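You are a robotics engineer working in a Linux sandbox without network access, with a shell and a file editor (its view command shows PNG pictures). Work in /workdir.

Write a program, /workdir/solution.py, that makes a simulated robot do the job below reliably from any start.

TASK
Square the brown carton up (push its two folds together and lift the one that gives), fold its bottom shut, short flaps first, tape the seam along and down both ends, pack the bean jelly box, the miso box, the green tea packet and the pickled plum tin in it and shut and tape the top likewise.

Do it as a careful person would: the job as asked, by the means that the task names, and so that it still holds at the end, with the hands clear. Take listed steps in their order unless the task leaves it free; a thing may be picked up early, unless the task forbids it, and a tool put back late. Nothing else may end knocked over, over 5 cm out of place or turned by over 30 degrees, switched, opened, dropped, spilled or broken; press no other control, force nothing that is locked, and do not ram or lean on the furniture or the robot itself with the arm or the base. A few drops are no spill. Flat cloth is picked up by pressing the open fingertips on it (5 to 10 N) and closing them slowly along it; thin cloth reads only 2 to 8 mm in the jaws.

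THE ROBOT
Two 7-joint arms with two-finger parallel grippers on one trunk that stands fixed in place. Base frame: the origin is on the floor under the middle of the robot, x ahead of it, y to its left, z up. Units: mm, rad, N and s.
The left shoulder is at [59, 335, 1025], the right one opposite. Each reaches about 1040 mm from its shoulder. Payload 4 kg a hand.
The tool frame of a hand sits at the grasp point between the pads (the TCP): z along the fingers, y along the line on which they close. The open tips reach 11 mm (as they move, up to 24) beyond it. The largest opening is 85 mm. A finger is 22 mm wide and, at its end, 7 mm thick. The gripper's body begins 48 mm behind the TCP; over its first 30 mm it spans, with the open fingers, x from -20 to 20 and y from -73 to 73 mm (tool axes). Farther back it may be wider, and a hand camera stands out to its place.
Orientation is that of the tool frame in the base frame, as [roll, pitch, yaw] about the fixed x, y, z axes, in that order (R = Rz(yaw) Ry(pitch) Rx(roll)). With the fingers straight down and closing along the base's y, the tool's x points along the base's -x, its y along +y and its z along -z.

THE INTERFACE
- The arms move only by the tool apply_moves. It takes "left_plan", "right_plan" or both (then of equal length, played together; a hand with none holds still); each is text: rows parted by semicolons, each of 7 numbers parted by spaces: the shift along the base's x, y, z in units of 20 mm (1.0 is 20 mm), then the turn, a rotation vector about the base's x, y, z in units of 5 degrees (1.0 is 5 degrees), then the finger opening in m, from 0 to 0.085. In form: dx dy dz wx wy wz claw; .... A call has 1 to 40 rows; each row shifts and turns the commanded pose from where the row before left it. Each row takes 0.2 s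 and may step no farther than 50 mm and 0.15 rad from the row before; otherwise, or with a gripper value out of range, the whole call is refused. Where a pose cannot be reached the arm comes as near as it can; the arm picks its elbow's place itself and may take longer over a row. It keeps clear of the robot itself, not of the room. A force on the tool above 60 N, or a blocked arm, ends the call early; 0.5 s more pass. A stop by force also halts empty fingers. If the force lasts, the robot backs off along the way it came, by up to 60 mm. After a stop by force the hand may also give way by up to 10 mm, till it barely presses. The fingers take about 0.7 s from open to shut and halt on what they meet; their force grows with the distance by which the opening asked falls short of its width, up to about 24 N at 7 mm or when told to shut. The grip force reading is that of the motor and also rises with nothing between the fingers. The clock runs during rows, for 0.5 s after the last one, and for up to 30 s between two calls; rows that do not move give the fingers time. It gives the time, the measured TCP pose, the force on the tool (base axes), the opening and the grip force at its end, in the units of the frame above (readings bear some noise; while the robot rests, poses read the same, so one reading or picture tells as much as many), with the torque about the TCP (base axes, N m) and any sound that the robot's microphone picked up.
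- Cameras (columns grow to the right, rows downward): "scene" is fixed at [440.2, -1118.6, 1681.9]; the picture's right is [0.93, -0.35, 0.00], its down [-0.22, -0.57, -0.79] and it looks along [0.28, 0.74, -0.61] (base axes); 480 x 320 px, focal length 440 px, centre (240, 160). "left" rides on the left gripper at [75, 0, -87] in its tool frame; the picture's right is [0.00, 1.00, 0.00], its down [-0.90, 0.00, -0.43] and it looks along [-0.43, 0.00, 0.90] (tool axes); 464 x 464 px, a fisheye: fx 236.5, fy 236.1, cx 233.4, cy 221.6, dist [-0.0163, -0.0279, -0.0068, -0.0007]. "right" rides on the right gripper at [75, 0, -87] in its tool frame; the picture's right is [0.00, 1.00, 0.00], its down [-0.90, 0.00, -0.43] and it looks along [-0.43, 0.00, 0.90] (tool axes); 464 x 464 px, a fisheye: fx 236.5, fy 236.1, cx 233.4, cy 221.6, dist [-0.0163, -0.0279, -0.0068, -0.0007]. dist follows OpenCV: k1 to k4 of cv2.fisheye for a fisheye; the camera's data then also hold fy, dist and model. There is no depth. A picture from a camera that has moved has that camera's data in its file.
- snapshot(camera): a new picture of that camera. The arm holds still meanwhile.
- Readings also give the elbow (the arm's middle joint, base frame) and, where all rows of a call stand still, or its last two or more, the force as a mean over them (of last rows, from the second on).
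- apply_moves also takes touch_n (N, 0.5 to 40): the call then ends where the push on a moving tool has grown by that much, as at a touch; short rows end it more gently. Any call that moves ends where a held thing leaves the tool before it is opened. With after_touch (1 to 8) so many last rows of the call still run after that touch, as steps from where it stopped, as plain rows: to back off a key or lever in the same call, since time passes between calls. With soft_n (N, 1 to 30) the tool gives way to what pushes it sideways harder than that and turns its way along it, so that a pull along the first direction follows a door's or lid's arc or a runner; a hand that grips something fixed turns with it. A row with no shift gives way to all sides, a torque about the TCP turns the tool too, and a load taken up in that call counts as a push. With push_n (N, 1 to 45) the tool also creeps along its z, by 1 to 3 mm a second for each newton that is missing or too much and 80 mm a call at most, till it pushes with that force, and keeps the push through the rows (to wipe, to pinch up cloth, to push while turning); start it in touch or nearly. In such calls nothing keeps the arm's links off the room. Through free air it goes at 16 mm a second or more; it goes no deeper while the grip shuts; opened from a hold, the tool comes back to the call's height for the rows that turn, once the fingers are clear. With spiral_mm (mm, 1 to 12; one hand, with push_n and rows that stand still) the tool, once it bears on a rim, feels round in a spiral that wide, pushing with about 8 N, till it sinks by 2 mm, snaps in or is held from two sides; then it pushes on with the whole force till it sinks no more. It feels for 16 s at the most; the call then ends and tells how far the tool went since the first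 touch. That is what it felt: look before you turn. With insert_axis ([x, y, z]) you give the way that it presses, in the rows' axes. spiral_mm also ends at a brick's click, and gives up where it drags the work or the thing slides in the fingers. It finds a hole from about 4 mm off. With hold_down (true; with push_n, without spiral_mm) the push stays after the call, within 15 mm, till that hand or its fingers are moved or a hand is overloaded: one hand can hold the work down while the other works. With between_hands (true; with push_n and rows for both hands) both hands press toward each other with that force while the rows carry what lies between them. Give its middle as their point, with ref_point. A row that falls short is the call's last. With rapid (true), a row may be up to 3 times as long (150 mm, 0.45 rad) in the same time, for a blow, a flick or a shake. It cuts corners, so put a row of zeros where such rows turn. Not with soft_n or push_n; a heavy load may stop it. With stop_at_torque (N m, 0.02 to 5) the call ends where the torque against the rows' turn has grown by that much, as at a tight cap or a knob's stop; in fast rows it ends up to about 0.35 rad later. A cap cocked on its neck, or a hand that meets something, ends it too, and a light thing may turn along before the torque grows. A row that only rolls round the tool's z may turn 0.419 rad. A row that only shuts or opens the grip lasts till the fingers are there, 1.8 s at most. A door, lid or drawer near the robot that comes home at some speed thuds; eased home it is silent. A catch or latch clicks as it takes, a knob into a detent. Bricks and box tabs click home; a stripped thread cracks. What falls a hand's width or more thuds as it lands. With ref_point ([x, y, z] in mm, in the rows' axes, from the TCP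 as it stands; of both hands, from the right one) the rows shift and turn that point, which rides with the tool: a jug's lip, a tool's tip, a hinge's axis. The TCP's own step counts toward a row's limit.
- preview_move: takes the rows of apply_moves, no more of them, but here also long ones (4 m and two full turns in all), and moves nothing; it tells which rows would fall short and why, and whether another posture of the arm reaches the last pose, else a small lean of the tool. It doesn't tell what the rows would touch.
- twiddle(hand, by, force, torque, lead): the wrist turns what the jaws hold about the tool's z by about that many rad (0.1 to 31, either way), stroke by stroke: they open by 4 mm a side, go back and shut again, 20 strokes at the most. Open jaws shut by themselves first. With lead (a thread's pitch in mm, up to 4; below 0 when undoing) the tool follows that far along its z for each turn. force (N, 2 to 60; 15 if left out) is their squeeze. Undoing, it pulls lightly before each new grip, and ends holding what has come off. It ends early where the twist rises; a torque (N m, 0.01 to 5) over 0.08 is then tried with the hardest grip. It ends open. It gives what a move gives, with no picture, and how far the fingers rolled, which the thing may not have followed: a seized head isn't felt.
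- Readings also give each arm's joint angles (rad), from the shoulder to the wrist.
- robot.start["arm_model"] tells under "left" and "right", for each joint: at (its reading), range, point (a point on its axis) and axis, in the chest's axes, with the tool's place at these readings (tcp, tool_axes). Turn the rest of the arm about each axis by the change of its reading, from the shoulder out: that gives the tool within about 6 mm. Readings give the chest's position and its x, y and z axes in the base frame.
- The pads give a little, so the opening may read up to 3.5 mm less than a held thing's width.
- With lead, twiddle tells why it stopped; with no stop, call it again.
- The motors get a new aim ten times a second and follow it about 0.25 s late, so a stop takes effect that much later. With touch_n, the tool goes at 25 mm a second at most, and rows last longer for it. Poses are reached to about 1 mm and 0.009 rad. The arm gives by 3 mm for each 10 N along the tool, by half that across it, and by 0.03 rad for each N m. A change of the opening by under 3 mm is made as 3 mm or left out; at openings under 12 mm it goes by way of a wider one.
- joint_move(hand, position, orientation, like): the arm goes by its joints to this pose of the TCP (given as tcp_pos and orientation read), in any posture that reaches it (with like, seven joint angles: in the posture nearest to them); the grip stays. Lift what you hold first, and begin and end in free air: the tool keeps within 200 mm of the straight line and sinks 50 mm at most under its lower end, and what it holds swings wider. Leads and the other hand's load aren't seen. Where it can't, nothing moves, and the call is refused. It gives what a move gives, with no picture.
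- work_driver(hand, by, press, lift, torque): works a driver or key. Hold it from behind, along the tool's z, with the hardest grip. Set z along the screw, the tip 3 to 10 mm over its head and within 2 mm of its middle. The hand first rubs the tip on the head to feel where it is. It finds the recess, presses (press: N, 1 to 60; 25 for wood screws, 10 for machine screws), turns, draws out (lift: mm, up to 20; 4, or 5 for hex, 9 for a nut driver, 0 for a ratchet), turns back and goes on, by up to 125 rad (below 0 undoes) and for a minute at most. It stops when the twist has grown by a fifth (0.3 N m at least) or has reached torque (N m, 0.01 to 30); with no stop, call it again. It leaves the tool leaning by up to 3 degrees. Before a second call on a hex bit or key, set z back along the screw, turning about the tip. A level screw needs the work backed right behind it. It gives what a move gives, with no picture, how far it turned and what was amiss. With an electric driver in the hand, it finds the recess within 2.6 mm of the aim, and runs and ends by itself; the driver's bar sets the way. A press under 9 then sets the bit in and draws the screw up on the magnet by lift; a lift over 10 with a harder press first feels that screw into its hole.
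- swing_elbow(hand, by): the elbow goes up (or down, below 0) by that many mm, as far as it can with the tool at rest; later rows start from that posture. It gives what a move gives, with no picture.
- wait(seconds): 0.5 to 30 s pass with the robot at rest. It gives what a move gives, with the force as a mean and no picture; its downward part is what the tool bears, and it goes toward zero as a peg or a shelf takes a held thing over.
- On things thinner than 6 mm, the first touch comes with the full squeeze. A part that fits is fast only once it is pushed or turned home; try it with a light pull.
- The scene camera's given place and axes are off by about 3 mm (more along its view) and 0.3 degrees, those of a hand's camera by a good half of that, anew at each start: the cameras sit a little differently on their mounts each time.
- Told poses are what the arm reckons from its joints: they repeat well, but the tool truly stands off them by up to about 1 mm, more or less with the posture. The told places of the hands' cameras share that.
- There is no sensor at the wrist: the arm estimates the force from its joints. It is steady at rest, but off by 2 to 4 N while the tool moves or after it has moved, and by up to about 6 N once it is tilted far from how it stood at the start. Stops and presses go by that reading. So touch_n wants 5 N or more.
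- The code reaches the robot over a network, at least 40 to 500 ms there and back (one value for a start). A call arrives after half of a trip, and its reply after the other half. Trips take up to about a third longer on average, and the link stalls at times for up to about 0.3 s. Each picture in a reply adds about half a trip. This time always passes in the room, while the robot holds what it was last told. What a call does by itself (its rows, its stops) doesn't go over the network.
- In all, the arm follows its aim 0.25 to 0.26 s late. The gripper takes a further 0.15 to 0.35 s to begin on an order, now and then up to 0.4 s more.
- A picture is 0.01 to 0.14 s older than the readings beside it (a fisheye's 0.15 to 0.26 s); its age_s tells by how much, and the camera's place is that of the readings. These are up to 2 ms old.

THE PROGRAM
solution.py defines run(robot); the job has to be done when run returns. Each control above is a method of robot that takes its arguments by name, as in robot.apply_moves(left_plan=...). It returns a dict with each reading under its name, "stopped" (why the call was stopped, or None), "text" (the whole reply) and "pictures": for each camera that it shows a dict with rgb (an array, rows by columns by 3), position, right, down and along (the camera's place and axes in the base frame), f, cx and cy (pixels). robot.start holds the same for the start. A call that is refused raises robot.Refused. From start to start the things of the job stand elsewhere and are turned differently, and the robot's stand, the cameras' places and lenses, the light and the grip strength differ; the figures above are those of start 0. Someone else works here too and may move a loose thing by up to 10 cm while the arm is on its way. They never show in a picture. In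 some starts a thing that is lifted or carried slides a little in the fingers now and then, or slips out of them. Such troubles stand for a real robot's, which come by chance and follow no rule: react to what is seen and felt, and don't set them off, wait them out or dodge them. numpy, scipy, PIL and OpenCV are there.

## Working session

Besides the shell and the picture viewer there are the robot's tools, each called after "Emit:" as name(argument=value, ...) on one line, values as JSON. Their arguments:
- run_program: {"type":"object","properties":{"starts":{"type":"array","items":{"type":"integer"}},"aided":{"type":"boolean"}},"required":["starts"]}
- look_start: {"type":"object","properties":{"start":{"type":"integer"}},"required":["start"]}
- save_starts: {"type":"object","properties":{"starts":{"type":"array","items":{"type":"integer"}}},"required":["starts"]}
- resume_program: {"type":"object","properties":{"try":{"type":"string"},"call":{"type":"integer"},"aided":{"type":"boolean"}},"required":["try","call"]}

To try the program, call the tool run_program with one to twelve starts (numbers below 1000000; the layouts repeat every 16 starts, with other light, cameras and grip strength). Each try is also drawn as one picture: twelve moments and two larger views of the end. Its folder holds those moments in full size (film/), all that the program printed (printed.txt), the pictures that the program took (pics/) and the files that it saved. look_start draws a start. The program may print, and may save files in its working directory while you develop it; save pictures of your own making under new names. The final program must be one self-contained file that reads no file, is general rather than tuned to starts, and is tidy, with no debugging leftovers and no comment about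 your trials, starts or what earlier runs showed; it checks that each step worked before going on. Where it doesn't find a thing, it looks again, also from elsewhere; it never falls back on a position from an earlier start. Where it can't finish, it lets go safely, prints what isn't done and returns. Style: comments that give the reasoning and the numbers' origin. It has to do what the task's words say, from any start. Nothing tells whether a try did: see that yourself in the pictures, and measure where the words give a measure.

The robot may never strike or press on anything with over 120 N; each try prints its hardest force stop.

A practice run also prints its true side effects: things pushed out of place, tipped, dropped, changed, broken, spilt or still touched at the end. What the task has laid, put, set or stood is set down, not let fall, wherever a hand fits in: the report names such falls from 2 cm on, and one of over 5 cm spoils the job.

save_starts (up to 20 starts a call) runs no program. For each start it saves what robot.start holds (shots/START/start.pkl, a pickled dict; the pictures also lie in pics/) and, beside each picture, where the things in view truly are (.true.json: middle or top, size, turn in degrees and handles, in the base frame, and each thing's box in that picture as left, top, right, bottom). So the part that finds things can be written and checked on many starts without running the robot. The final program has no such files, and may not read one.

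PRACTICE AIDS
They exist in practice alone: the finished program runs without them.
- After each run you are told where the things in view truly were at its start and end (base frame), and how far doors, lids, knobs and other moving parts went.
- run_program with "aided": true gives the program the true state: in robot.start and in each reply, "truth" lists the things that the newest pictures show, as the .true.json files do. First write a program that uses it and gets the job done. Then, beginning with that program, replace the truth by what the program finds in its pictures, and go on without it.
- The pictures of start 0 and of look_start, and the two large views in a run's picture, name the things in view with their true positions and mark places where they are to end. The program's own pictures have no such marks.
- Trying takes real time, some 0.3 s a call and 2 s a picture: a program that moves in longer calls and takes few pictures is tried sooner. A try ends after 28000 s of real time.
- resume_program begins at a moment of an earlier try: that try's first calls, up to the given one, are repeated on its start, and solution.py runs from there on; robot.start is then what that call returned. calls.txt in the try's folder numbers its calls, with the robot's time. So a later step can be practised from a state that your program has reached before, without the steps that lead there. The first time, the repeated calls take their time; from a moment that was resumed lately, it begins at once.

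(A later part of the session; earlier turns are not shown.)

```bash
cd /workdir && cat src/40_planner.py src/50_motion.py
```

```text
# ---------------------------------------------------------------------------------------
# Planning. A score of 1 means that every ball has the room it wants, 0 that one touches.
# ---------------------------------------------------------------------------------------

GOOD, PASSABLE = 0.7, 0.3


def fittest(score):
    """Which candidates pass; if hardly any do, those that come nearest, so that better ones can be bred from them."""
    return np.argsort(-score, kind="stable")[:max(12, (score > 0.05).sum())]


class Plan:
    """Many candidate ways for one or both hands through the same stages, of which one is chosen.

    fill(plan, *arguments) draws the free choices and adds the stages. Given a parent, the
    choices are drawn near to those of its best candidates.
    """

    def __init__(self, fill, arguments, random, count, parent=None, spread=0.0):
        self.random, self.count, self.parent, self.spread = random, count, parent, spread
        self.draws, self.stages, self.solids, self.ways, self.cost = [], [], [], {}, {}
        self.other = {}     # from which pose on a resting arm will be where (as balls), if not where it is
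        self.busy = ()      # hands that are at work already, and so must go on from their present posture
        self.through = ()   # hands whose wrist has to pass through straight, which it does with the elbow well out
        self.correction = np.eye(3), 0 * Z, 0 * Z
        self.score, self.merit, self.best, self.joints, self.elite = -99.0, -99.0, {}, {}, []
        fill(self, *arguments)

    def some(self, low, high):
        draw = self.random.uniform(0, 1, self.count)
        if self.parent:
            near = np.resize(self.parent.draws[len(self.draws)][self.parent.elite], self.count)
            draw = np.clip(near + self.random.normal(0, self.spread, self.count) * (np.arange(self.count) > 1), 0, 0.999)
        self.draws.append(draw)
        return low + (high - low) * draw

    def any(self, *choices):
        return np.array(choices)[self.some(0, len(choices)).astype(int)]

    def add(self, stage, solids, **poses):
        """Appends a pose for each hand (one left out stays), with poses between for the checks."""
        full = lambda a, *shape: np.broadcast_to(a, (self.count, *shape))
        poses = {h: Pose(full(p.place, 3), full(p.tool, 3, 3), p.gap, full(p.press, 3)) for h, p in poses.items()}
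        poses = {**{h: way[-1] for h, way in self.ways.items()}, **poses}
        lines = {h: between((way[-1].place, way[-1].tool), (poses[h].place, poses[h].tool), 32, 0.3)
                 for h, way in self.ways.items()}
        parts = max([n for n, _ in lines.values()], default=1)
        for k in range(1, parts + 1):
            for hand, pose in poses.items():
                self.ways.setdefault(hand, []).append(Pose(*lines[hand][1](k / parts), pose.gap) if k < parts else pose)
            self.stages.append(stage if k == parts else None)
            self.solids.append(solids)

    def poses(self, *stages):
        """The chosen poses of these stages, for each hand."""
        return {h: [Pose(p.place[self.best[h]] + p.press[self.best[h]], p.tool[self.best[h]], p.gap).carried(*self.correction)
                    for p, stage in zip(way, self.stages) if stage in stages] for h, way in self.ways.items()}

    def follow(self, planned, seen):
        """Moves the plan with a thing that isn't quite where it was planned for. Tells whether that will do."""
        self.correction = seen.axes @ planned.axes.T, planned.centre, level(seen.centre, planned.centre[2])
        return near(planned, seen)

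    def outcome(self):
        spin, start, end = self.correction
        return self.result.turned(spin, end + spin @ (self.result.centre - start))

    def placed(self, arm, hand, k, which):
        """The hand's balls at the kth pose of some candidates: centres, radius and room."""
        pose, balls = self.ways[hand][k], arm.hand(self.ways[hand][k].gap)
        return pose.place[which, None] + balls[:, :3] @ flip(pose.tool[which]), balls[:, 3], balls[:, 4]

    def shortlist(self, arm, hand, now, still):
        """One hand's best (bonus, score, candidate, postures); still is the resting arm's balls, if any."""
        def room(k, centres, radius, wanted):
            free = np.hstack([distance(centres[:, part], self.solids[k], (radius + wanted)[part].max())
                              for part in np.array_split(np.arange(len(radius)), 1 + len(radius) // 30)])
            balls = [still] + [balls for first, balls in self.other.items() if first <= k]
            if balls[-1] is not None:
                free = np.minimum(free, distance_to_balls(centres, balls[-1]) - 8)
            return ((free - radius) / wanted).min(1)

        way, cost = self.ways[hand], self.cost.get(hand, 0) + np.zeros(self.count)
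        score = np.minimum(1, np.min([arm.stretch(p.place + p.press, p.tool) for p in way], 0))
        top = fittest(score)
        if score.max() < -1.5:
            return []
        for k in range(len(way)):
            score[top] = np.minimum(score[top], room(k, *self.placed(arm, hand, k, top)))
            top = top[fittest(score[top])]
        top = top[np.argsort(cost[top] - score[top])[:40]]

        # Postures for the first pose: from the present one, and from seeds all over the joints' ranges.
        seeds = 1 if hand in self.busy else max(20, 120 // len(top))
        which = np.repeat(top, seeds)
        q = self.random.uniform(arm.low, arm.high, (len(which), 7))
        q[:, 0], q[:, 1], q[:, 3] = q[:, 0] * 0.6, np.abs(q[:, 1]) * 0.7, np.abs(q[:, 3])
        for k in range(min(seeds, 5)):
            q[k::seeds] = now + self.random.normal(0, 0.15 * k, (len(top), 7))
        if self.parent and seeds > 1:
            q[5::seeds] = self.parent.joints[hand][0]
        q = wrap(arm.track(q, way[0].place[which], way[0].tool[which], 22, 1e-3)[0], 2 * np.pi)
        score, path = score[which], np.zeros((len(which), 0, 7))
        for k, pose in enumerate(way):
            q, error, points = arm.track(q, pose.place[which], pose.tool[which], 3)
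            links = arm.links(points)
            own = norm(links[:, :3, None] - self.placed(arm, hand, k, which)[0][:, None, ::3]).min((1, 2))
            score = np.min([score, 2 - error / 2, arm.ease(q, hand in self.through), (own - 75) / 40, (arm.elbow_rise(points) - 20 + 15 * k) / 40,
                            room(k, links, LINKS[:, 3], LINKS[:, 4])], 0)
            alive = fittest(score)
            q, which, score, path = q[alive], which[alive], score[alive], np.hstack([path, q[:, None]])[alive]
        # An elbow that is high and on its own side leaves the most freedom for the steps to come.
        elbow = (points[alive, 3] - arm.shoulder) @ vec(0, 0.4 * SIDE[hand], 1)
        if hand in self.through:
            elbow = 3 * np.minimum(SIDE[hand] * (arm.forward(path[:, 0])[2][:, 3] - arm.shoulder)[:, 1], 260)
        travel = np.abs(path[:, 0] - now).max(1) + 2 * (path[:, 0, 5] * now[5] < 0)     # a wrist that flips swings wide
        bonus = elbow / 2000 - cost[which] - 0.05 * travel
        chosen = []
        for i in np.argsort(-score - bonus):
            if len(chosen) < 60 and sum(c[2] == which[i] for c in chosen) < 2:
                chosen.append((bonus[i], score[i], which[i], path[i]))
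        return chosen

    def choose(self, bot):
        hands = list(self.ways)
        still = bot.balls(OTHER[hands[0]]) if len(hands) == 1 else None
        lists = []
        for hand in hands:
            lists.append(self.shortlist(bot.arms[hand], hand, bot.joints(hand), still))
            if not lists[-1]:
                return self
        bodies = {}

        def body(hand, entry):
            if id(entry) not in bodies:
                bodies[id(entry)] = [bot.arms[hand].body(q[None], pose.gap) for q, pose in zip(entry[3], self.ways[hand])]
            return bodies[id(entry)]

        def apart(a, b):
            # The robot itself refuses to bring its two arms nearer than about 8 mm.
            return min(((cdist(p[0], q[0]) - s[:, :1] - t[:, 0] - 8) / np.maximum(s[:, 1:], t[:, 1])).min()
                       for (p, s), (q, t) in zip(body(hands[0], a), body(hands[1], b)))

        # Sets in the order of their own merit, till none can be among the best in spite of the room between the arms.
        ranking = []
        for entries in sorted(itertools.product(*lists), key=lambda es: -min(e[1] for e in es) - np.mean([e[0] for e in es]))[:900]:
            bonus, score = np.mean([e[0] for e in entries]), min(e[1] for e in entries)
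            if len(ranking) > 5 and score + bonus <= ranking[5][0]:
                break
            score = min(score, apart(*entries)) if len(hands) == 2 else score
            ranking = sorted(ranking + [(score + bonus, score, entries)], key=lambda r: -r[0])[:6]
        self.merit, self.score, entries = ranking[0]
        self.best, self.joints = ({h: e[i] for h, e in zip(hands, entries)} for i in (2, 3))
        self.elite = [e[2] for _, _, entries in ranking for e in entries]
        return self


def best_plan(bot, what, options, enough=GOOD):
    """The plan of the first of these options, each (fill, arguments...), that is good; or else the best."""
    best = None
    for fill, *arguments in options:
        plan = Plan(fill, arguments, bot.random, 500).choose(bot)
        for spread, hopeless in ((0.25, -5), (0.18, -2), (0.12, -0.8), (0.1, 0), (0.06, 0.15)):
            if hopeless < plan.score < enough + spread:
                plan = max(plan, Plan(fill, arguments, bot.random, 150, plan, spread).choose(bot), key=lambda p: p.merit)
        if best is None or plan.score > best.score:
            best = plan
        if plan.score >= enough:
            break
    if best is None or best.score < PASSABLE:
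        raise NoWay("no way to " + what)
    return best


def plan_aside(plan, hand, pose, solids, other):
    """A pose some way off that is clear of the other arm's balls."""
    shift = vec(plan.some(-150, 100), SIDE[hand] * plan.some(0, 250), plan.some(0, 150))
    plan.other[0], plan.cost = other, {hand: norm(shift) / 1000}
    plan.add("aside", solids, **{hand: pose + shift})


def find_route(arm, start, goal, gap, solids, other, seed):
    """Postures from start to goal between which the joints can turn evenly, clear of everything."""
    def clearance(q):
        centres, sizes = arm.body(q, gap)
        free = np.minimum(distance(centres, solids, 100), distance_to_balls(centres, other)) - sizes[:, 0]
        own = norm(centres[:, :3, None] - centres[:, None, len(LINKS)::3]).min((1, 2)) - 75
        return np.column_stack([free[:, :len(LINKS)].min(1), free[:, len(LINKS):].min(1), own, arm.elbow_rise(arm.forward(q)[2]) - 10])

    ends = clearance(np.array([start, goal]))
    centres, sizes = arm.body(goal[None], gap)
    if (distance_to_balls(centres, other) - sizes[:, 0]).min() < 8:
        return None     # the other arm has to go first

    def advance(a, b):
        """The last free posture on the way from a to b."""
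        q = np.linspace(a, b, int(np.abs(b - a).max() / 0.05) + 2)
        # 30 mm all round, but near either end no more than there is at that end.
        wanted = np.minimum(30, np.min([room - 4 + 25 * col(norm(q - end)) for room, end in zip(ends, (start, goal))], 0))
        blocked = np.flatnonzero((clearance(q) < wanted).any(1))
        return q[max(blocked[0] - 2, 0)] if len(blocked) else b

    # Two trees of free ways grow from both ends till they meet; a branch is a list of postures.
    random, trees = np.random.default_rng(seed), ([[start]], [[goal]])
    low, high = np.maximum(arm.low + 0.15, (-9, 0.15, -9, 0.5, -9, -9, -9)), arm.high - 0.15
    for k in range(1200):
        target, branches = np.clip((start, goal)[k % 2] + random.normal(0, min(k / 40, 1), 7) * random.uniform(), low, high), {}
        for side in (k % 2, 1 - k % 2):
            nearest = min(trees[side], key=lambda branch: norm(branch[-1] - target))
            reached, wanted = advance(nearest[-1], target), target
            branches[side], target = nearest + [reached], reached
            trees[side].append(branches[side])
        if reached is wanted:
            route, short = branches[0] + branches[1][::-1], [start]
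            while len(route) > 1:
                skip = next((i for i in range(len(route) - 1, 1, -1) if advance(route[0], route[i]) is route[i]), 1)
                route = route[skip:]
                short.append(route[0])
            return short
    return None


# ---------------------------------------------------------------------------------------
# Moving
# ---------------------------------------------------------------------------------------

class Bot:
    """The robot, with its last readings and the poses that its hands were last told."""

    def __init__(self, robot):
        self.robot, self.last, self.heard = robot, robot.start, ""
        self.carrying, self.random = set(), np.random.default_rng(0)
        self.trail = []     # the rows since the hands last began something, each as poses by hand
        self.arms = {h: Arm(robot.start, h) for h in HANDS}
        self.told = {h: Pose(self.place(h), self.tool(h), min(85.0, self.gap(h))) for h in HANDS}

    def place(self, hand):
        return np.array(self.last[hand + "_tcp_pos"], float)

    def tool(self, hand):
        return Rotation.from_euler("xyz", self.last[hand + "_orientation"]).as_matrix()

    def gap(self, hand):
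        return float(self.last[hand + "_finger_gap"])

    def force(self, hand):
        return np.array(self.last[hand + "_force"], float)

    def joints(self, hand):
        return np.array(self.last[hand + "_joint angles"], float)

    def balls(self, hand, loaded=True):
        balls = self.arms[hand].balls(self.joints(hand), self.gap(hand))
        return balls if loaded else balls[:len(balls) - len(self.arms[hand].load)]

    def call(self, control, **arguments):
        self.last = {**self.last, **getattr(self.robot, control)(**arguments)}
        self.heard += " ".join(re.findall(r"heard:.*", self.last["text"]))
        for hand in self.carrying:
            if self.gap(hand) < 12 or re.search(r"(%s hand\)|^[^(]*): the held thing left" % hand, self.last["stopped"] or ""):
                self.halted()
                self.carrying, self.trail = set(), []
                raise Slipped("it slipped out of the fingers")

    def halted(self):
        """After a stop the robot goes on from where the hands are."""
        self.told = {h: Pose(self.place(h), self.tool(h), self.told[h].gap) for h in HANDS}

    def go(self, ways, step=20.0, angle=0.1, **options):
        """Takes the hands through lists of poses together, in rows of at most step mm and angle rad.

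        Tells whether a touch that was asked for ended the move; any other stop is Trouble.
        """
        rows, last = [], {h: self.told[h] for h in ways}
        for poses in zip(*ways.values()):
            poses = dict(zip(ways, poses))
            lines = {h: between((last[h].place, last[h].tool), (p.place, p.tool), step, angle) for h, p in poses.items()}
            parts = max(n for n, _ in lines.values())
            rows += [{h: Pose(*lines[h][1](t), np.interp(t, (0, 1), (last[h].gap, p.gap))) for h, p in poses.items()}
                     for t in np.linspace(0, 1, parts + 1)[1:]]
            last = poses
        while rows:
            self.call("apply_moves", **{h + "_plan": self.write(h, [row[h] for row in rows[:40]]) for h in ways}, **options)
            stop = re.search(r"(stopped in|out of reach.*?|fell short.*?) row (\d+).*", self.last["text"])
            done = int(stop.group(2)) if stop else 40
            self.trail, rows = self.trail + rows[:done], rows[done:]
            if stop or self.last["stopped"]:
                self.halted()
                if "as much as was asked" in self.last["text"]:
                    return True
                # Card that leaves two open tips is taken for a lost load and ends the call too: then go on.
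                if "the held thing left" not in self.last["text"]:
                    raise Trouble("a move was stopped: %s" % (self.last["stopped"] or "out of reach"))
                rows = rows or self.trail[-1:]
        return False

    def retreat(self):
        """Takes the hands back along the way that they came."""
        for hands, rows in itertools.groupby(self.trail[-2::-1], key=tuple):
            rows = list(rows)
            self.carrying -= {h for h in hands if any(row[h].gap for row in rows)}
            self.go({h: [row[h] for row in rows] for h in hands}, 45, 0.14)
        self.trail = []

    def write(self, hand, poses):
        """Poses as the text of rows, in the interface's units, within its limits of 50 mm and 0.15 rad."""
        rows = []
        for pose in poses:
            told = self.told[hand]
            shift, spin = pose.place - told.place, rotvec(pose.tool @ told.tool.T)
            shift, spin = shift * min(1, 49 / (norm(shift) + 1e-9)), spin * min(1, 0.148 / (norm(spin) + 1e-9))
            rows.append(" ".join("%.5f" % n for n in (*shift / 20, *np.degrees(spin) / 5, pose.gap / 1000)))
            self.told[hand] = Pose(told.place + shift, Rotation.from_rotvec(spin).as_matrix() @ told.tool, pose.gap)
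        return ";".join(rows)

    def play(self, plan, *stages, shift=None, gap=None, only=None, **options):
        """Plays stages of a plan; if given, with a correction to each hand's places, another opening, or one hand only."""
        ways = {h: [(p if gap is None else p.opened(gap)) + (shift or {}).get(h, 0) for p in way]
                for h, way in plan.poses(*stages).items() if only in (None, h)}
        return self.go(ways, **options)

    def grip(self, **gaps):
        self.go({h: [self.told[h].opened(gap)] for h, gap in gaps.items()})

    def begin(self, plan, solids):
        """Brings the hands to a plan's first poses, in the postures that it needs."""
        first = {h: way[0] for h, way in plan.poses(plan.stages[0]).items() if h not in plan.busy}
        self.trail = []
        gaps = {h: p.gap for h, p in first.items() if abs(p.gap - self.told[h].gap) > 3}
        if gaps:
            self.grip(**gaps)
        for attempt in range(7):
            if attempt == 2 and len(first) == 2:    # each hand is in the other one's way
                coming = {h: np.vstack([self.balls(h), self.arms[h].balls(plan.joints[h][0], self.gap(h))]) for h in HANDS}
                self.begin(best_plan(self, "make way", [(plan_aside, h, self.told[h], solids, coming[OTHER[h]]) for h in HANDS]), solids)
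            for hand in list(first)[::(1, -1)[attempt % 2]]:
                route = find_route(self.arms[hand], self.joints(hand), plan.joints[hand][0], self.gap(hand),
                                   solids, self.balls(OTHER[hand]), attempt)
                if route and self.travel(hand, route, first[hand], 0.9 / (1 + attempt / 2)):
                    del first[hand]
            if not first:
                self.trail = [{h: self.told[h] for h in plan.ways}]
                return
        raise NoWay("no free way for the arms")

    def travel(self, hand, route, end, stride):
        """Tells whether the arm kept to the route. joint_move finds no long ways, so it gets strides of some rad."""
        def pose(q):
            place, tool = (a[0] for a in self.arms[hand].forward(q[None])[:2])
            return end if np.allclose(q, route[-1]) else Pose(place, tool, end.gap)

        for start, goal in zip(route, route[1:]):
            strides = np.linspace(start, goal, int(np.abs(goal - start).max() / stride) + 2)
            for before, q in zip(strides, strides[1:]):
                aimed = pose(q).opened(self.told[hand].gap)
                try:
                    self.call("joint_move", hand=hand, position=aimed.place.tolist(), like=q.tolist(),
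                              orientation=Rotation.from_matrix(aimed.tool).as_euler("xyz").tolist())
                    if self.last["stopped"]:
                        self.halted()
                        raise Trouble("an arm was stopped on its way: %s" % self.last["stopped"])
                    self.told[hand] = aimed
                except self.robot.Refused:
                    # It wants more room from the other arm than rows do.
                    self.go({hand: [pose(p).opened(aimed.gap) for p in np.linspace(before, q, 7)[1:]]}, 35, 0.12)
                if np.abs(self.joints(hand) - q).max() > 0.35:
                    return False
        return True
```

```bash
cd /workdir && cat src/70_plans.py
```

```text
# ---------------------------------------------------------------------------------------
# The ways of doing each step. around(carton) gives all the blocks with the carton like that.
# ---------------------------------------------------------------------------------------

CAMERA, SIGHT = np.array([75.0, 0.0, -87.0]), vec(-sind(10), 0, cosd(10))    # in the tool frame


def plan_look(plan, bot, hand, target, solids, gap, away=(380, 480), azimuth=None, lean=(20, 55)):
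    """A pose from which the hand's camera sees a point, by default from the hand's own side.

    The fingers hide the picture's lower part, so the target is put 15 degrees above its middle.
    """
    if azimuth is None:
        home = bearing(bot.arms[hand].shoulder - target)
        azimuth = sorted((home, home - SIDE[hand] * 70))
    tool, away = aim(plan.some(*azimuth), plan.some(*lean), plan.some(-180, 180)), plan.some(*away)
    plan.add("look", solids, **{hand: Pose(target - tool @ SIGHT * col(away) - tool @ CAMERA, tool, gap)})


def plan_slide(plan, hand, carton, goal, around):
    """Two open tips push the flat carton's far edge till it lies at goal.

    They straddle the line on which the table's friction acts. That passes the carton's middle
    by the square of its mean radius (120 mm), times the turn (in rad) for each mm of the way.
    """
    gap = 80
    along, _, far = carton.axes.T
    way, yaw = goal.centre - carton.centre, wrap(bearing(goal.axes[:, 2]) - bearing(far))
    mean = turn(Z, yaw / 2) @ carton.axes
    aside = 120 ** 2 * np.radians(yaw) / norm(way) + (HIGH / 2 + FLAP) * (way @ mean[:, 0]) / (way @ mean[:, 2])
    tool = turn(along, plan.some(-30, 30)) @ frame(-Z, along * col(plan.any(-1, 1)))
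    pose = touch(level(carton.centre + far * (HIGH / 2 + FLAP) + along * np.clip(aside, -125, 125)), tool, gap, -far)
    pose = pose + Z * col(TABLE + 1.5 + touch(0 * Z, tool, gap, -Z).place[:, 2] - pose.place[:, 2])
    pose = pose + far * col(np.maximum(0, 9 * dot(tool[..., 2], far)))      # leaning over it, they meet its upper layer first
    plan.cost = {hand: np.abs(dot(tool[..., 2], far)) / 3}
    plan.add("start", around(carton), **{hand: pose + far * 15 + Z * 110})
    plan.add("hover", around(carton), **{hand: pose + far * 15 + Z * 30})
    plan.add("down", around(carton), **{hand: pose + far * 15})
    for t in np.linspace(0, 1, 5):
        state = carton.turned(turn(Z, yaw * t), carton.centre + way * t)
        end = pose.carried(turn(Z, yaw * t), carton.centre, state.centre)
        plan.add("push", around(state), **{hand: end})
    plan.result = goal
    plan.add("leave", around(goal), **{hand: end + goal.axes[:, 2] * 12})
    plan.add("leave", around(goal), **{hand: end + goal.axes[:, 2] * 12 + Z * 130})


def plan_squaring(plan, carton, slide, around):
    """The left hand backs the left fold, the right hand pushes the right fold and lifts it.

    Flat, the right fold's hinge lies 5.4 mm above the left one's, and this is the push's only
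    lever: so the left tips bear as low as they can, and a right tip's edge just above that hinge.
    The creases spring back by 49 degrees, so the carton is taken past square to its limit of 135.
    Meanwhile it slides to the right by slide mm, as it then leans out over the left fold.
    """
    gap = 36
    along, _, far = carton.axes.T
    rising = lambda skew: Z * sind(skew) - along * cosd(skew)
    floor = lambda skew: carton.wall(0)[0] - along * np.interp(skew, (25, 75), (0, slide))

    def state(skew):
        return carton.but(skew=skew, centre=floor(skew) + rising(skew) * WIDE / 2)

    tilt = {h: plan.some(-58, 58) for h in HANDS}
    spot = {h: far * col(plan.some(-32, 32)) for h in HANDS}
    left = turn(along, tilt["left"]) @ frame(-Z, along) @ turn(Z, plan.any(0, 90, 180, 270))
    finger, later = plan.any(-1, 1), plan.some(20, 45)
    right = turn(along, tilt["right"]) @ frame(-Z, -along * col(finger))
    plan.cost = {h: np.abs(tilt[h]) / 250 + norm(spot[h]) / 300 for h in HANDS}

    def stop(skew, press=0):
        tool = turn(far, -(7 + (later - 7) * np.interp(skew, (40, 60), (0, 1)))) @ left
        pose = touch(floor(skew) + along * LONG / 2 + spot["left"], tool, 0, -along)
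        rise = TABLE + (0.3 if skew < 30 else 2) + touch(0 * Z, tool, 0, -Z).place[:, 2] - pose.place[:, 2]
        face = (CARD - rise * cosd(skew)) / sind(skew) if skew > 50 else 0
        return (pose + Z * col(rise) + along * col(face)).pressing(-along * press)

    def lift(skew, press=0):
        # From 45 degrees on, the outer finger slips down the wall till the inner one bears on the top.
        tool = turn(far, np.interp(skew, (40, 45, 90, 135), (15, 45, 45, 22.5))) @ right
        point = floor(skew) - along * LONG / 2 + spot["right"]
        if skew <= 40:
            point, into = point + rising(skew) * WIDE + Z * 1.2, along
        else:
            into = along * sind(skew) + Z * cosd(skew)
            point = point + rising(skew) * (WIDE - np.interp(skew, (45, 90, 135), (10, 22.3, 18.2))) - into * CARD
        way = along if skew < 80 else -rising(skew)
        return touch(point, tool, gap, into, finger).pressing(way * press)

    flat = around(carton)
    plan.add("start", flat, left=stop(2) + along * 10 + Z * 110, right=lift(2) - along * 10 + Z * 110)
    plan.add("hover", flat, left=stop(2) + along * 10 + Z * 30, right=lift(2) - along * 10 + Z * 30)
    plan.add("down", flat, left=stop(2) + along * 10 + Z * 8, right=lift(2) - along * 10 + Z * 8)
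    plan.add("low", flat, left=stop(2) + along * 10, right=lift(2) - along * 10)
    plan.add("squeeze", flat, left=stop(2, 14), right=lift(2, 14))
    for stage, steps in (("crack", ((4, 14), (6, 14), (9, 14), (12, 14), (16, 13), (20, 12), (25, 10))),
                         ("raise", ((32, 8), (40, 6), (45, 3), (52, 2), (60, 2), (68, 2), (76, 2)))):
        for skew, press in steps:
            plan.add(stage, around(state(skew)), left=stop(skew, press), right=lift(skew, press))
    for skew, press in ((84, 3), (91, 9), (97, 15)):
        plan.add("raise", around(state(skew)), left=stop(skew), right=lift(skew, press))
    # Pressed down by its corner, the carton stays put without the left hand.
    away = stop(97).back(60) + along * 25 + Z * 30
    plan.add("let go", around(state(97)), left=away)
    plan.add("let go", around(state(97)), left=away + Z * 130)
    for skew, press in ((105, 12), (115, 8), (125, 6), (135, 6)):
        plan.add("beyond", around(state(skew)), right=lift(skew, press))
    plan.add("beyond", around(state(135)), right=lift(135).pressing(-rising(135) * 6 + rising(225) * 8))
    for skew in (135, 125, 115, 105, 95, 88):
        plan.add("back", around(state(skew)), right=lift(skew, 4))
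    plan.result = state(90)
    plan.add("leave", around(plan.result), right=lift(88).back(45))
    plan.add("leave", around(plan.result), right=lift(88).back(90) + Z * 50)


def plan_quarter_turn(plan, carton, axis, sense, driver, yaw, spot, around):
    """Both hands take the carton by two opposite walls and turn it by 90 degrees about axis.

    axis points to the left hand's wall. The driver's two open tips turn the carton; the other
    hand is just a pivot with one corner of its shut tips, so it may come from wherever it can.
    The carton is also turned about the upright by yaw, and set down at spot.
    """
    gap = 60
    half = (LONG if abs(axis @ carton.axes[:, 0]) > 0.7 else WIDE) / 2 + CARD
    spin = lambda t: turn(Z, yaw * t) @ turn(axis, 90 * sense * t)
    plan.result = carton.turned(spin(1), spot).resting()
    states = [carton.turned(spin(t), carton.centre + (plan.result.centre - carton.centre) * t).resting()
              for t in np.linspace(0, 1, 10)]
    states = [state.but(centre=state.centre + Z * 28) for state in states]

    out, slant, begin = axis * SIDE[driver], plan.some(30, 62), plan.some(-85, -5)
    radial = apply(turn(axis, sense * begin), Z)
    tool = frame(-out * col(cosd(slant)) - radial * col(sind(slant)), np.cross(out, radial) * col(plan.any(-1, 1)))
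    drive = touch(carton.centre + out * half, tool, gap, -out)
    off, follow = plan.some(-65, 65), plan.some(0, 1)
    pivot_tool = aim(bearing(-out) + off + yaw * (1 - follow) / 2, plan.some(30, 80), plan.some(-180, 180))
    plan.cost = {driver: np.abs(slant - 45) / 200, OTHER[driver]: np.abs(off) / 400}

    def hands(state, t, press=0, clear=0, lift=0):
        now = turn(Z, yaw * t) @ out
        pivot = touch(state.centre - now * half, turn(Z, yaw * t * follow) @ pivot_tool, 0, now)
        return {driver: (drive.carried(spin(t), carton.centre, state.centre) + now * clear + Z * lift).pressing(-now * press),
                OTHER[driver]: (pivot - now * clear + Z * lift).pressing(now * press)}

    plan.add("start", around(carton), **hands(carton, 0, clear=70, lift=70))
    plan.add("near", around(carton), **hands(carton, 0, clear=22))
    plan.add("take", around(carton), **hands(carton, 0, press=7))
    for state, t in zip(states, np.linspace(0, 1, 10)):
        plan.add("turn", around(state), **hands(state, t, press=7))
    plan.add("set", around(plan.result), **{h: p.pressing(p.press - Z * 3) for h, p in hands(plan.result, 1, 7).items()})
    plan.add("set", around(plan.result), **hands(plan.result, 1, clear=12))
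    plan.add("leave", around(plan.result), **hands(plan.result, 1, clear=70, lift=90))


def over_edge(out, tilt, lean, roll):
    """Tool axes that tilt outward over a flap and lean along it; at whole quarters of roll, an edge of the tips lies across its edge."""
    return turn(np.cross(Z, out), tilt) @ turn(out, lean) @ frame(-Z, out) @ turn(Z, roll)


def plan_drag(plan, walls, carton, goal, around):
    """A hand pinches the upright flap of its wall and draws the standing carton to goal.

    Open at both ends, the carton settles some degrees askew and would wedge the short flaps. Two
    hands on opposite flaps set it square on the way, as the table's friction will then keep it.
    """
    yaw = wrap(bearing(goal.axes[:, 0]) - bearing(carton.axes[:, 0]))
    choices = {h: (plan.some(-55, 55), plan.some(-0.6, 0.6) * carton.wall(i)[2], plan.any(0, 180)) for h, i in walls.items()}
    plan.cost = {h: np.abs(lean) / 250 + np.abs(shift) / 400 for h, (lean, shift, _) in choices.items()}

    def add(stage, t, back=0, rise=0, press=0):
        state = carton.turned(turn(Z, yaw * t), carton.centre + (goal.centre - carton.centre) * t)
        state, poses = state.but(skew=carton.skew + (goal.skew - carton.skew) * t), {}
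        for hand, (lean, shift, roll) in choices.items():
            out = state.wall(walls[hand])[1]
            # The pads' middle is 4 mm below the flap's edge.
            tool, point = over_edge(out, 0, lean, roll), state.on_flap(walls[hand], FLAP - 4, np.cross(Z, out) * col(shift))[0]
            poses[hand] = Pose(point - out * CARD / 2 + Z * rise, tool, 26, Z * press).back(6 + back)
        plan.add(stage, around(state), **poses)

    add("start", 0, 30, 40)
    add("near", 0)
    for t in np.linspace(0, 1, 7):
        add("drag", t, press=3)
    add("set", 1)
    add("leave", 1, 30, 50)
    plan.result = goal


def on_edge(carton, wall, angle, shift, tilt, tool):
    """The end of shut fingers, which tilt outward, leads an upper flap over by its edge.

    A fresh crease (0.27 N m short, 0.62 N m long) is far stiffer than the carton (1 N) is heavy,
    so a push on the flap's face would shove the carton away. Bearing down on the edge keeps
    the force steep enough for the table's friction (0.45) to hold.
    """
    carton = carton.folded(wall, angle)
    out, tip = carton.wall(wall)[1], carton.flap(wall)[1]
    point, into = carton.on_flap(wall, FLAP - 1, shift)
    pose = touch(point, tool, 0, -Z * col(cosd(tilt)) - out * col(sind(tilt)))
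    # Once the flap lies flatter than the fingers' end, their outer corner bears on its face.
    sunk = dot(pose.place - touch(point, tool, 0, into).place, into) * (angle + tilt > 90)
    return (pose - into * col(sunk)).pressing(into * min(angle / 6, 2) - tip * np.interp(angle, (25, 50, 76), (9, 4, 0)))


def plan_crease(plan, hand, carton, wall, deepest, around):
    """A hand folds a short flap into the carton and lets it go; it springs back to 0.58 of that angle.

    The fingers never leave their place on the edge: sliding, they would drag the carton along.
    """
    out, begin = carton.wall(wall)[1], max(carton.flaps[1, wall] - 4, 0)
    tilt, lean, roll = plan.some(-2, 28), plan.some(-50, 50), plan.any(0, 90, 180, 270)
    shift, later = plan.some(-45, 45), (plan.some(-30, 20), plan.some(-30, 30))
    plan.cost = {hand: np.abs(tilt - 12) / 200 + np.abs(lean) / 400 + np.abs(shift) / 300 + (roll % 180 == 0) / 10 + norm(vec(*later)) / 300}

    def push(angle):
        late = np.interp(angle, (50, 95), (0, 1))
        tool = over_edge(out, tilt + later[0] * late, lean + later[1] * late, roll)
        return on_edge(carton, wall, angle, np.cross(Z, out) * col(shift), tilt + later[0] * late, tool)

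    plan.add("start", around(carton), **{hand: push(begin).pressing(0 * Z).back(15) + Z * 18})
    plan.add("near", around(carton), **{hand: push(begin).pressing(0 * Z) + Z * 10})
    for angle in (*np.arange(begin, deepest - 3, 12.5), deepest):
        plan.add("fold", around(carton.folded(wall, angle)), **{hand: push(angle)})
    plan.result = carton.folded(wall, 0.58 * deepest)
    free = push(80).pressing(0 * Z)
    for pose in (push(min(deepest, 98)).pressing(0 * Z), free, free + Z * 45):
        plan.add("leave", around(carton.folded(wall, deepest)), **{hand: pose})
    plan.add("leave", around(plan.result), **{hand: free.back(20) + Z * 70})


def plan_span(plan, hand, carton, wall, around):
    """Open fingers press both short flaps down, beside the seam; left half open, these would jam the long flaps.

    The fingers span 100 mm, the flaps' tips as they stand nearly as much. So the tilted hand first
    takes one flap down to 80 degrees, where its tip is nearest to the other's, and then catches that.
    """
    other, out, own = (wall + 2) % 4, carton.wall(wall)[1], carton.axes[:, 1] * SIDE[hand]
    aside, lean, roll = plan.some(14, 48), plan.some(-12, 25), plan.any(0, 180)
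    plan.cost = {hand: np.abs(lean - 6) / 300 + np.abs(aside - 36) / 200}

    def add(stage, state, rises=(0, 0), shift=0, press=0):
        one, two = (state.on_flap(i, FLAP, own * col(aside))[0] + Z * rise for i, rise in zip((wall, other), rises))
        tilt = np.degrees(np.arctan2((two - one)[0, 2], (one - two)[0] @ out))
        tool = over_edge(out, tilt, lean * (np.cross(out, Z) @ own), roll)
        pose = touch((one + two) / 2 + out * shift, tool, 85, -Z * cosd(tilt) - out * sind(tilt))
        plan.add(stage, around(state), **{hand: pose.pressing(-Z * press)})

    plan.result, tipped = carton.folded([wall, other], 94), carton.folded(wall, max(80, carton.flaps[1, wall]))
    add("start", carton, (70, 85), 7)
    add("near", carton, (6, 28), 7)
    add("catch", tipped, (0, 10))
    add("catch", tipped.folded(other, tipped.flaps[1, wall]), press=2)
    add("span", plan.result, press=4)
    # The hand must leave room for the first long flap and for the fingers that will fold it.
    for angle in (30, 55, 90):
        state, slant = plan.result.folded(1 - SIDE[hand], angle), Z * cosd(30) - own * sind(30)
        point = state.on_flap(1 - SIDE[hand], FLAP - 30 * (angle > 60), 0)[0]
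        plan.add("room", np.vstack([around(state), solid(point + slant * 35, frame(slant, out), (10, 25, 35))]))


HOLD = 15.0     # aimed this far below the top, a hand presses with about 20 N; the four flaps push back with 14


def plan_long_flap(plan, hand, carton, around, spanning=None, later=None):
    """A hand folds the long flap on its side and presses it down.

    For the first long flap the other hand is still spanning the short ones, and then withdraws.
    The left hand will then spread its fingers aslant over the seam to hold both flaps, near the
    end where the tape arrives last: so it turns their line level and 35 degrees or more off the seam.
    later is the other arm's balls by then, if it has no part in this plan.
    """
    wall, other = 1 + SIDE[hand], OTHER[hand]
    along, across, _ = carton.axes.T
    out = across * SIDE[hand]
    tilt, lean, roll = plan.some(8, 30), plan.some(-58, 58), plan.any(0, 90, 180, 270)
    tool, more = over_edge(out, tilt, lean, roll), plan.some(0, 35)
    shift = along * col(plan.some(-42, -10) if hand == "left" else plan.some(22 if spanning else -25, 70))
    radius = plan.some(38, 56)
    plan.cost = {hand: (roll % 180 == 0) / 20 + more / 500 + (56 - radius) / 200}

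    def push(angle):
        if angle <= 50:
            return on_edge(carton, wall, angle, shift, tilt, tool)
        # From here on the fingers slide down the face, away from the seam; the other hand keeps the carton in place.
        late = (angle - 50) / 40
        point, into = carton.folded(wall, angle).on_flap(wall, FLAP + (radius - FLAP) * late, shift)
        return touch(point, turn(np.cross(Z, out), more * late) @ tool, 0, into).pressing(into * 3)

    holder = {other: spanning + Z * 3} if spanning else {}
    plan.busy = tuple(holder)
    plan.add("start", around(carton), **{hand: push(0).pressing(0 * Z) + Z * 35 + out * 20}, **holder)
    plan.add("near", around(carton), **{hand: push(0).pressing(0 * Z) + Z * 8})
    for angle in (0, 12, 25, 38, 50, 63, 76, 90):
        plan.result = carton.folded(wall, angle)
        plan.add("bend" if angle < 40 else "fold", around(plan.result), **{hand: push(angle)})
    plan.add("press", around(plan.result), **{hand: push(90).pressing(-Z * HOLD)})
    if spanning:
        plan.add("withdraw", around(plan.result), **{other: spanning.back(110)})
        plan.add("withdraw", around(plan.result), **{other: spanning.back(110) + heading(bearing(-out) + plan.some(-90, 90)) * 70})
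    shut = around(carton.folded([0, 2], 90))
    if hand == "right":
        plan.other[len(plan.stages)] = later
        plan.add("wait", shut, right=push(90))
        plan.add("leave", shut, right=push(90) + Z * 20)
        plan.add("leave", shut, right=push(90).back(110) + Z * 70)
        return
    finger, point = plan.any(-1, 1), plan.result.on_flap(wall, radius, shift)[0]
    least = np.degrees(np.arcsin((WIDE / 2 - radius + 18) / (62 + TIP_THICK)))
    level_tool = aim(bearing(out) + least + (66 - least) * plan.some(0, 1), plan.some(28, 70), 90 - 90 * finger)
    plan.cost["left"] = plan.cost["left"] + norm(rotvec(level_tool @ flip(push(90).tool))) / 10
    turning = between((point, push(90).tool), (point, level_tool), 1, 1)[1]
    for t in np.linspace(0, 1, 7):
        plan.add("turn", around(plan.result), left=touch(point, turning(t)[1], 0, -Z).pressing(-Z * 9))
    # The finger that is farther from the seam stays where it is, the other one goes over.
    plan.other[len(plan.stages)] = later
    for gap in (0, 15, 30, 45, 62):
        plan.add("spread", shut, left=touch(point, level_tool, gap, -Z, -finger))
    plan.add("hold", shut, left=touch(point, level_tool, 62, -Z, -finger).pressing(-Z * HOLD))


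def gun_grip(slant=60, spot=-48):
    """The tool's place and axes in the gun's frame, the fingers slant degrees off the handle.

    The pads resist only 0.28 N m about their closing line, so to carry the gun they hold the handle near the roll.
    """
    return vec(spot, HANDLE_Y, 0), frame(vec(cosd(slant), 0, -sind(slant)), -Y)


def at_gun(gun, grip, gap):
    return Pose(gun.centre + apply(gun.axes, grip[0]), gun.axes @ grip[1], gap)


def plan_gun(plan, gun, grip, solids, gap=50):
    """Down to the gun as it lies and up with it; or, backward, putting it down."""
    pose, rearward = at_gun(gun, grip, gap), plan.some(0, 60)
    plan.cost = {"right": rearward / 300}
    high = pose + Z * col(plan.some(120, 160)) - gun.axes[:, 0] * col(rearward)
    plan.add("start", solids, right=high)
    plan.add("hover", solids, right=pose.back(30) + Z * 35)
    plan.add("on", solids, right=pose)
    plan.add("up", solids, right=pose + Z * 25)
    plan.add("up", solids, right=high)


def plan_gun_slide(plan, gun, goal, solids):
    """The right hand, held flat for reach, takes the gun by its handle's end and slides it to goal."""
    grip = gun_grip(plan.some(28, 60), plan.some(-135, -100))
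    before, after = (np.vstack([solids, thing.solids()]) for thing in (gun, goal))
    plan.add("start", before, right=at_gun(gun, grip, 50).back(50) + Z * 75)
    plan.add("hover", before, right=at_gun(gun, grip, 50).back(30) + Z * 35)
    plan.add("on", before, right=at_gun(gun, grip, 50))
    plan.add("slide", solids, right=at_gun(goal, grip, 50))
    plan.add("leave", after, right=at_gun(goal, grip, 50).back(30) + Z * 15)
    plan.add("leave", after, right=at_gun(goal, grip, 50).back(50) + Z * 75)
    plan.result = goal


TAB = 48.0      # how far the tape runs down each end


def plan_tape(plan, carton, grip, holding, solids):
    """The roller goes up the far end, along the seam and down the near end, where the blade cuts.

    The handle leans toward the way of travel. On the near end the blade meets the card when that
    lean is 42 degrees: so the gun comes down at well over that, and is then tipped to cut.
    The left hand, holding, keeps both flaps down till 80 mm of tape do so; then it makes way
    and presses beside the seam, which keeps the carton from sliding.
    """
    plan.busy, plan.through = ("left",), ("right",)
    far, end = carton.axes[:, 0], LONG / 2 + CARD
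    top = carton.centre + Z * (HIGH / 2 + CARD)
    first, middle, last = plan.some(-25, 8), plan.some(0, 40), plan.some(54, 59)
    plan.cost = {"right": np.abs(first + 8) / 200}

    point, into = carton.on_flap(2, plan.some(14, 24), far * col(plan.some(-45, 45)))
    brace = touch(point, turn(far, plan.some(-25, 0)) @ turn(Z, plan.some(-50, 8)) @ holding.tool, 0, into)

    def add(stage, point, normal, lean, press=0.0, off=0.0, **left):
        nose = -Z * col(cosd(lean)) + far * col(sind(lean))
        side = far * col(cosd(lean)) + Z * col(sind(lean))
        axes = np.stack([nose, side, np.cross(nose, side)], -1)
        out = Z * cosd(normal) + far * sind(normal)
        place = top + point + out * (ROLLER_RADIUS + off) + axes @ (grip[0] - ROLLER)
        plan.add(stage, solids[:1] if "cut" in stage else solids, right=Pose(place, axes @ grip[1], 0, -out * press), **left)

    add("start", far * end - Z * TAB, 90, first, off=26, left=holding.pressing(-Z * HOLD))
    add("stick", far * end - Z * TAB, 90, first, 12)
    add("on", far * end - Z * 8, 90, first, 12)
    # Round an edge the push eases off: else the roller hangs on it, and the gun is prised out of line.
    for normal, press, t in ((75, 8, 0), (45, 2, 0.08), (15, 5, 0.16)):
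        add("on", far * end, normal, first + (middle - first) * t, press)
    for way, t in ((8, 0.25), (25, 0.45), (45, 0.65), (65, 0.85), (85, 1)):
        add("on", far * (end - way), 0, first + (middle - first) * t, 8)
    plan.add("make way", solids, left=holding + Z * 16)
    plan.add("make way", solids, left=brace + Z * 16)
    plan.add("brace", solids, left=brace.pressing(-Z * HOLD))
    for t in np.linspace(0, 1, 7):
        add("along", far * (end - 85 - 110 * t), 0, middle + (last - middle) * t, 8)
    add("along", -far * end, 0, last, 7)
    for normal, press in ((-25, 3), (-60, 0), (-85, 3)):
        add("off", -far * end, normal, last, press)
    add("off", -far * end - Z * 14, -90, last, 10)
    add("off", -far * end - Z * TAB, -90, last, 10)
    add("cut", -far * end - Z * TAB, -90, 40, 10)
    add("cut again", -far * end - Z * TAB, -90, 34, 13)
    add("leave", -far * end - Z * TAB, -90, 40, off=12)
    add("leave", -far * end + Z * 20, -90, 32, off=55)
    plan.add("let go", solids, left=brace + Z * 25)
    plan.add("let go", solids, left=brace.back(70) + Z * 70)


def plan_pack(plan, hand, thing, carton, foot, solids_at_tray, solids):
    """A hand takes a thing by its long sides and stands it in the carton with the middle of its foot at foot."""
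    size, lengthwise = thing.outline()
    round_ = thing.name == TIN and abs(thing.axes[2, 2]) > 0.7
    along, across, _ = carton.axes.T
    gap = size[1] + 18
    lean = plan.some(0, 32) * plan.any(0, 1, 1)
    # In the thing's frame: the hand leans along its length, the camera on the upper side.
    tool = aim(180, lean)
    tips = vec(plan.some(-10, 10) * (thing.name != TIN), 0, size[2] / 2 - min(22, size[2] - 11))
    local = Pose(tips - tool[..., 2] * tip_reach(size[1]), tool, gap)
    yaw = lengthwise + (plan.some(-180, 180) if round_ else plan.any(0, 180))
    take = local.carried(turn(Z, yaw), 0 * Z, thing.centre)
    final = bearing(along) + plan.any(0, 180) + plan.some(-6, 6)
    centre = foot + Z * size[2] / 2
    put = local.carried(turn(Z, final), 0 * Z, centre)
    plan.cost = {hand: lean / 200 + np.abs(tips[:, 0]) / 100 + np.abs(wrap(final - bearing(along), 180)) / 60}

    over = carton.centre[2] + HIGH / 2 + FLAP + size[2] / 2 + 22
    start, end = level(thing.centre, over), level(centre, over)
    swing = wrap(final - yaw) + 360 * plan.any(0, 0, 0, -1, 1)
    swing = np.where(np.abs(swing) > 250, wrap(swing), swing)
    tilt = turn(np.cross(Z, heading(plan.some(0, 360))), plan.some(0, 16))  # aloft it may tilt, for reach
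    plan.add("start", solids_at_tray, **{hand: take + Z * 110})
    plan.add("hover", solids_at_tray, **{hand: take + Z * 48})
    plan.add("near", solids_at_tray, **{hand: take})
    plan.add("lift", solids_at_tray, **{hand: take + Z * 45})
    for t in np.linspace(0, 1, 5):
        aloft = local.carried(tilt @ turn(Z, yaw + swing * t), 0 * Z, start + (end - start) * t)
        plan.add("carry", solids, **{hand: aloft.opened(size[1])})
    plan.add("in", solids, **{hand: put.opened(size[1]) + Z * (over - centre[2] - 55)})
    plan.add("in", solids, **{hand: put.opened(size[1]) + Z * 20})
    plan.add("down", solids, **{hand: put.opened(size[1] + 9)})
    plan.add("leave", solids, **{hand: put.opened(size[1] + 9) + Z * (over - centre[2] - 55)})
    plan.add("leave", solids, **{hand: aloft.opened(size[1] + 9)})
    plan.result = thing.turned(turn(Z, bearing(along) - lengthwise), centre)
```

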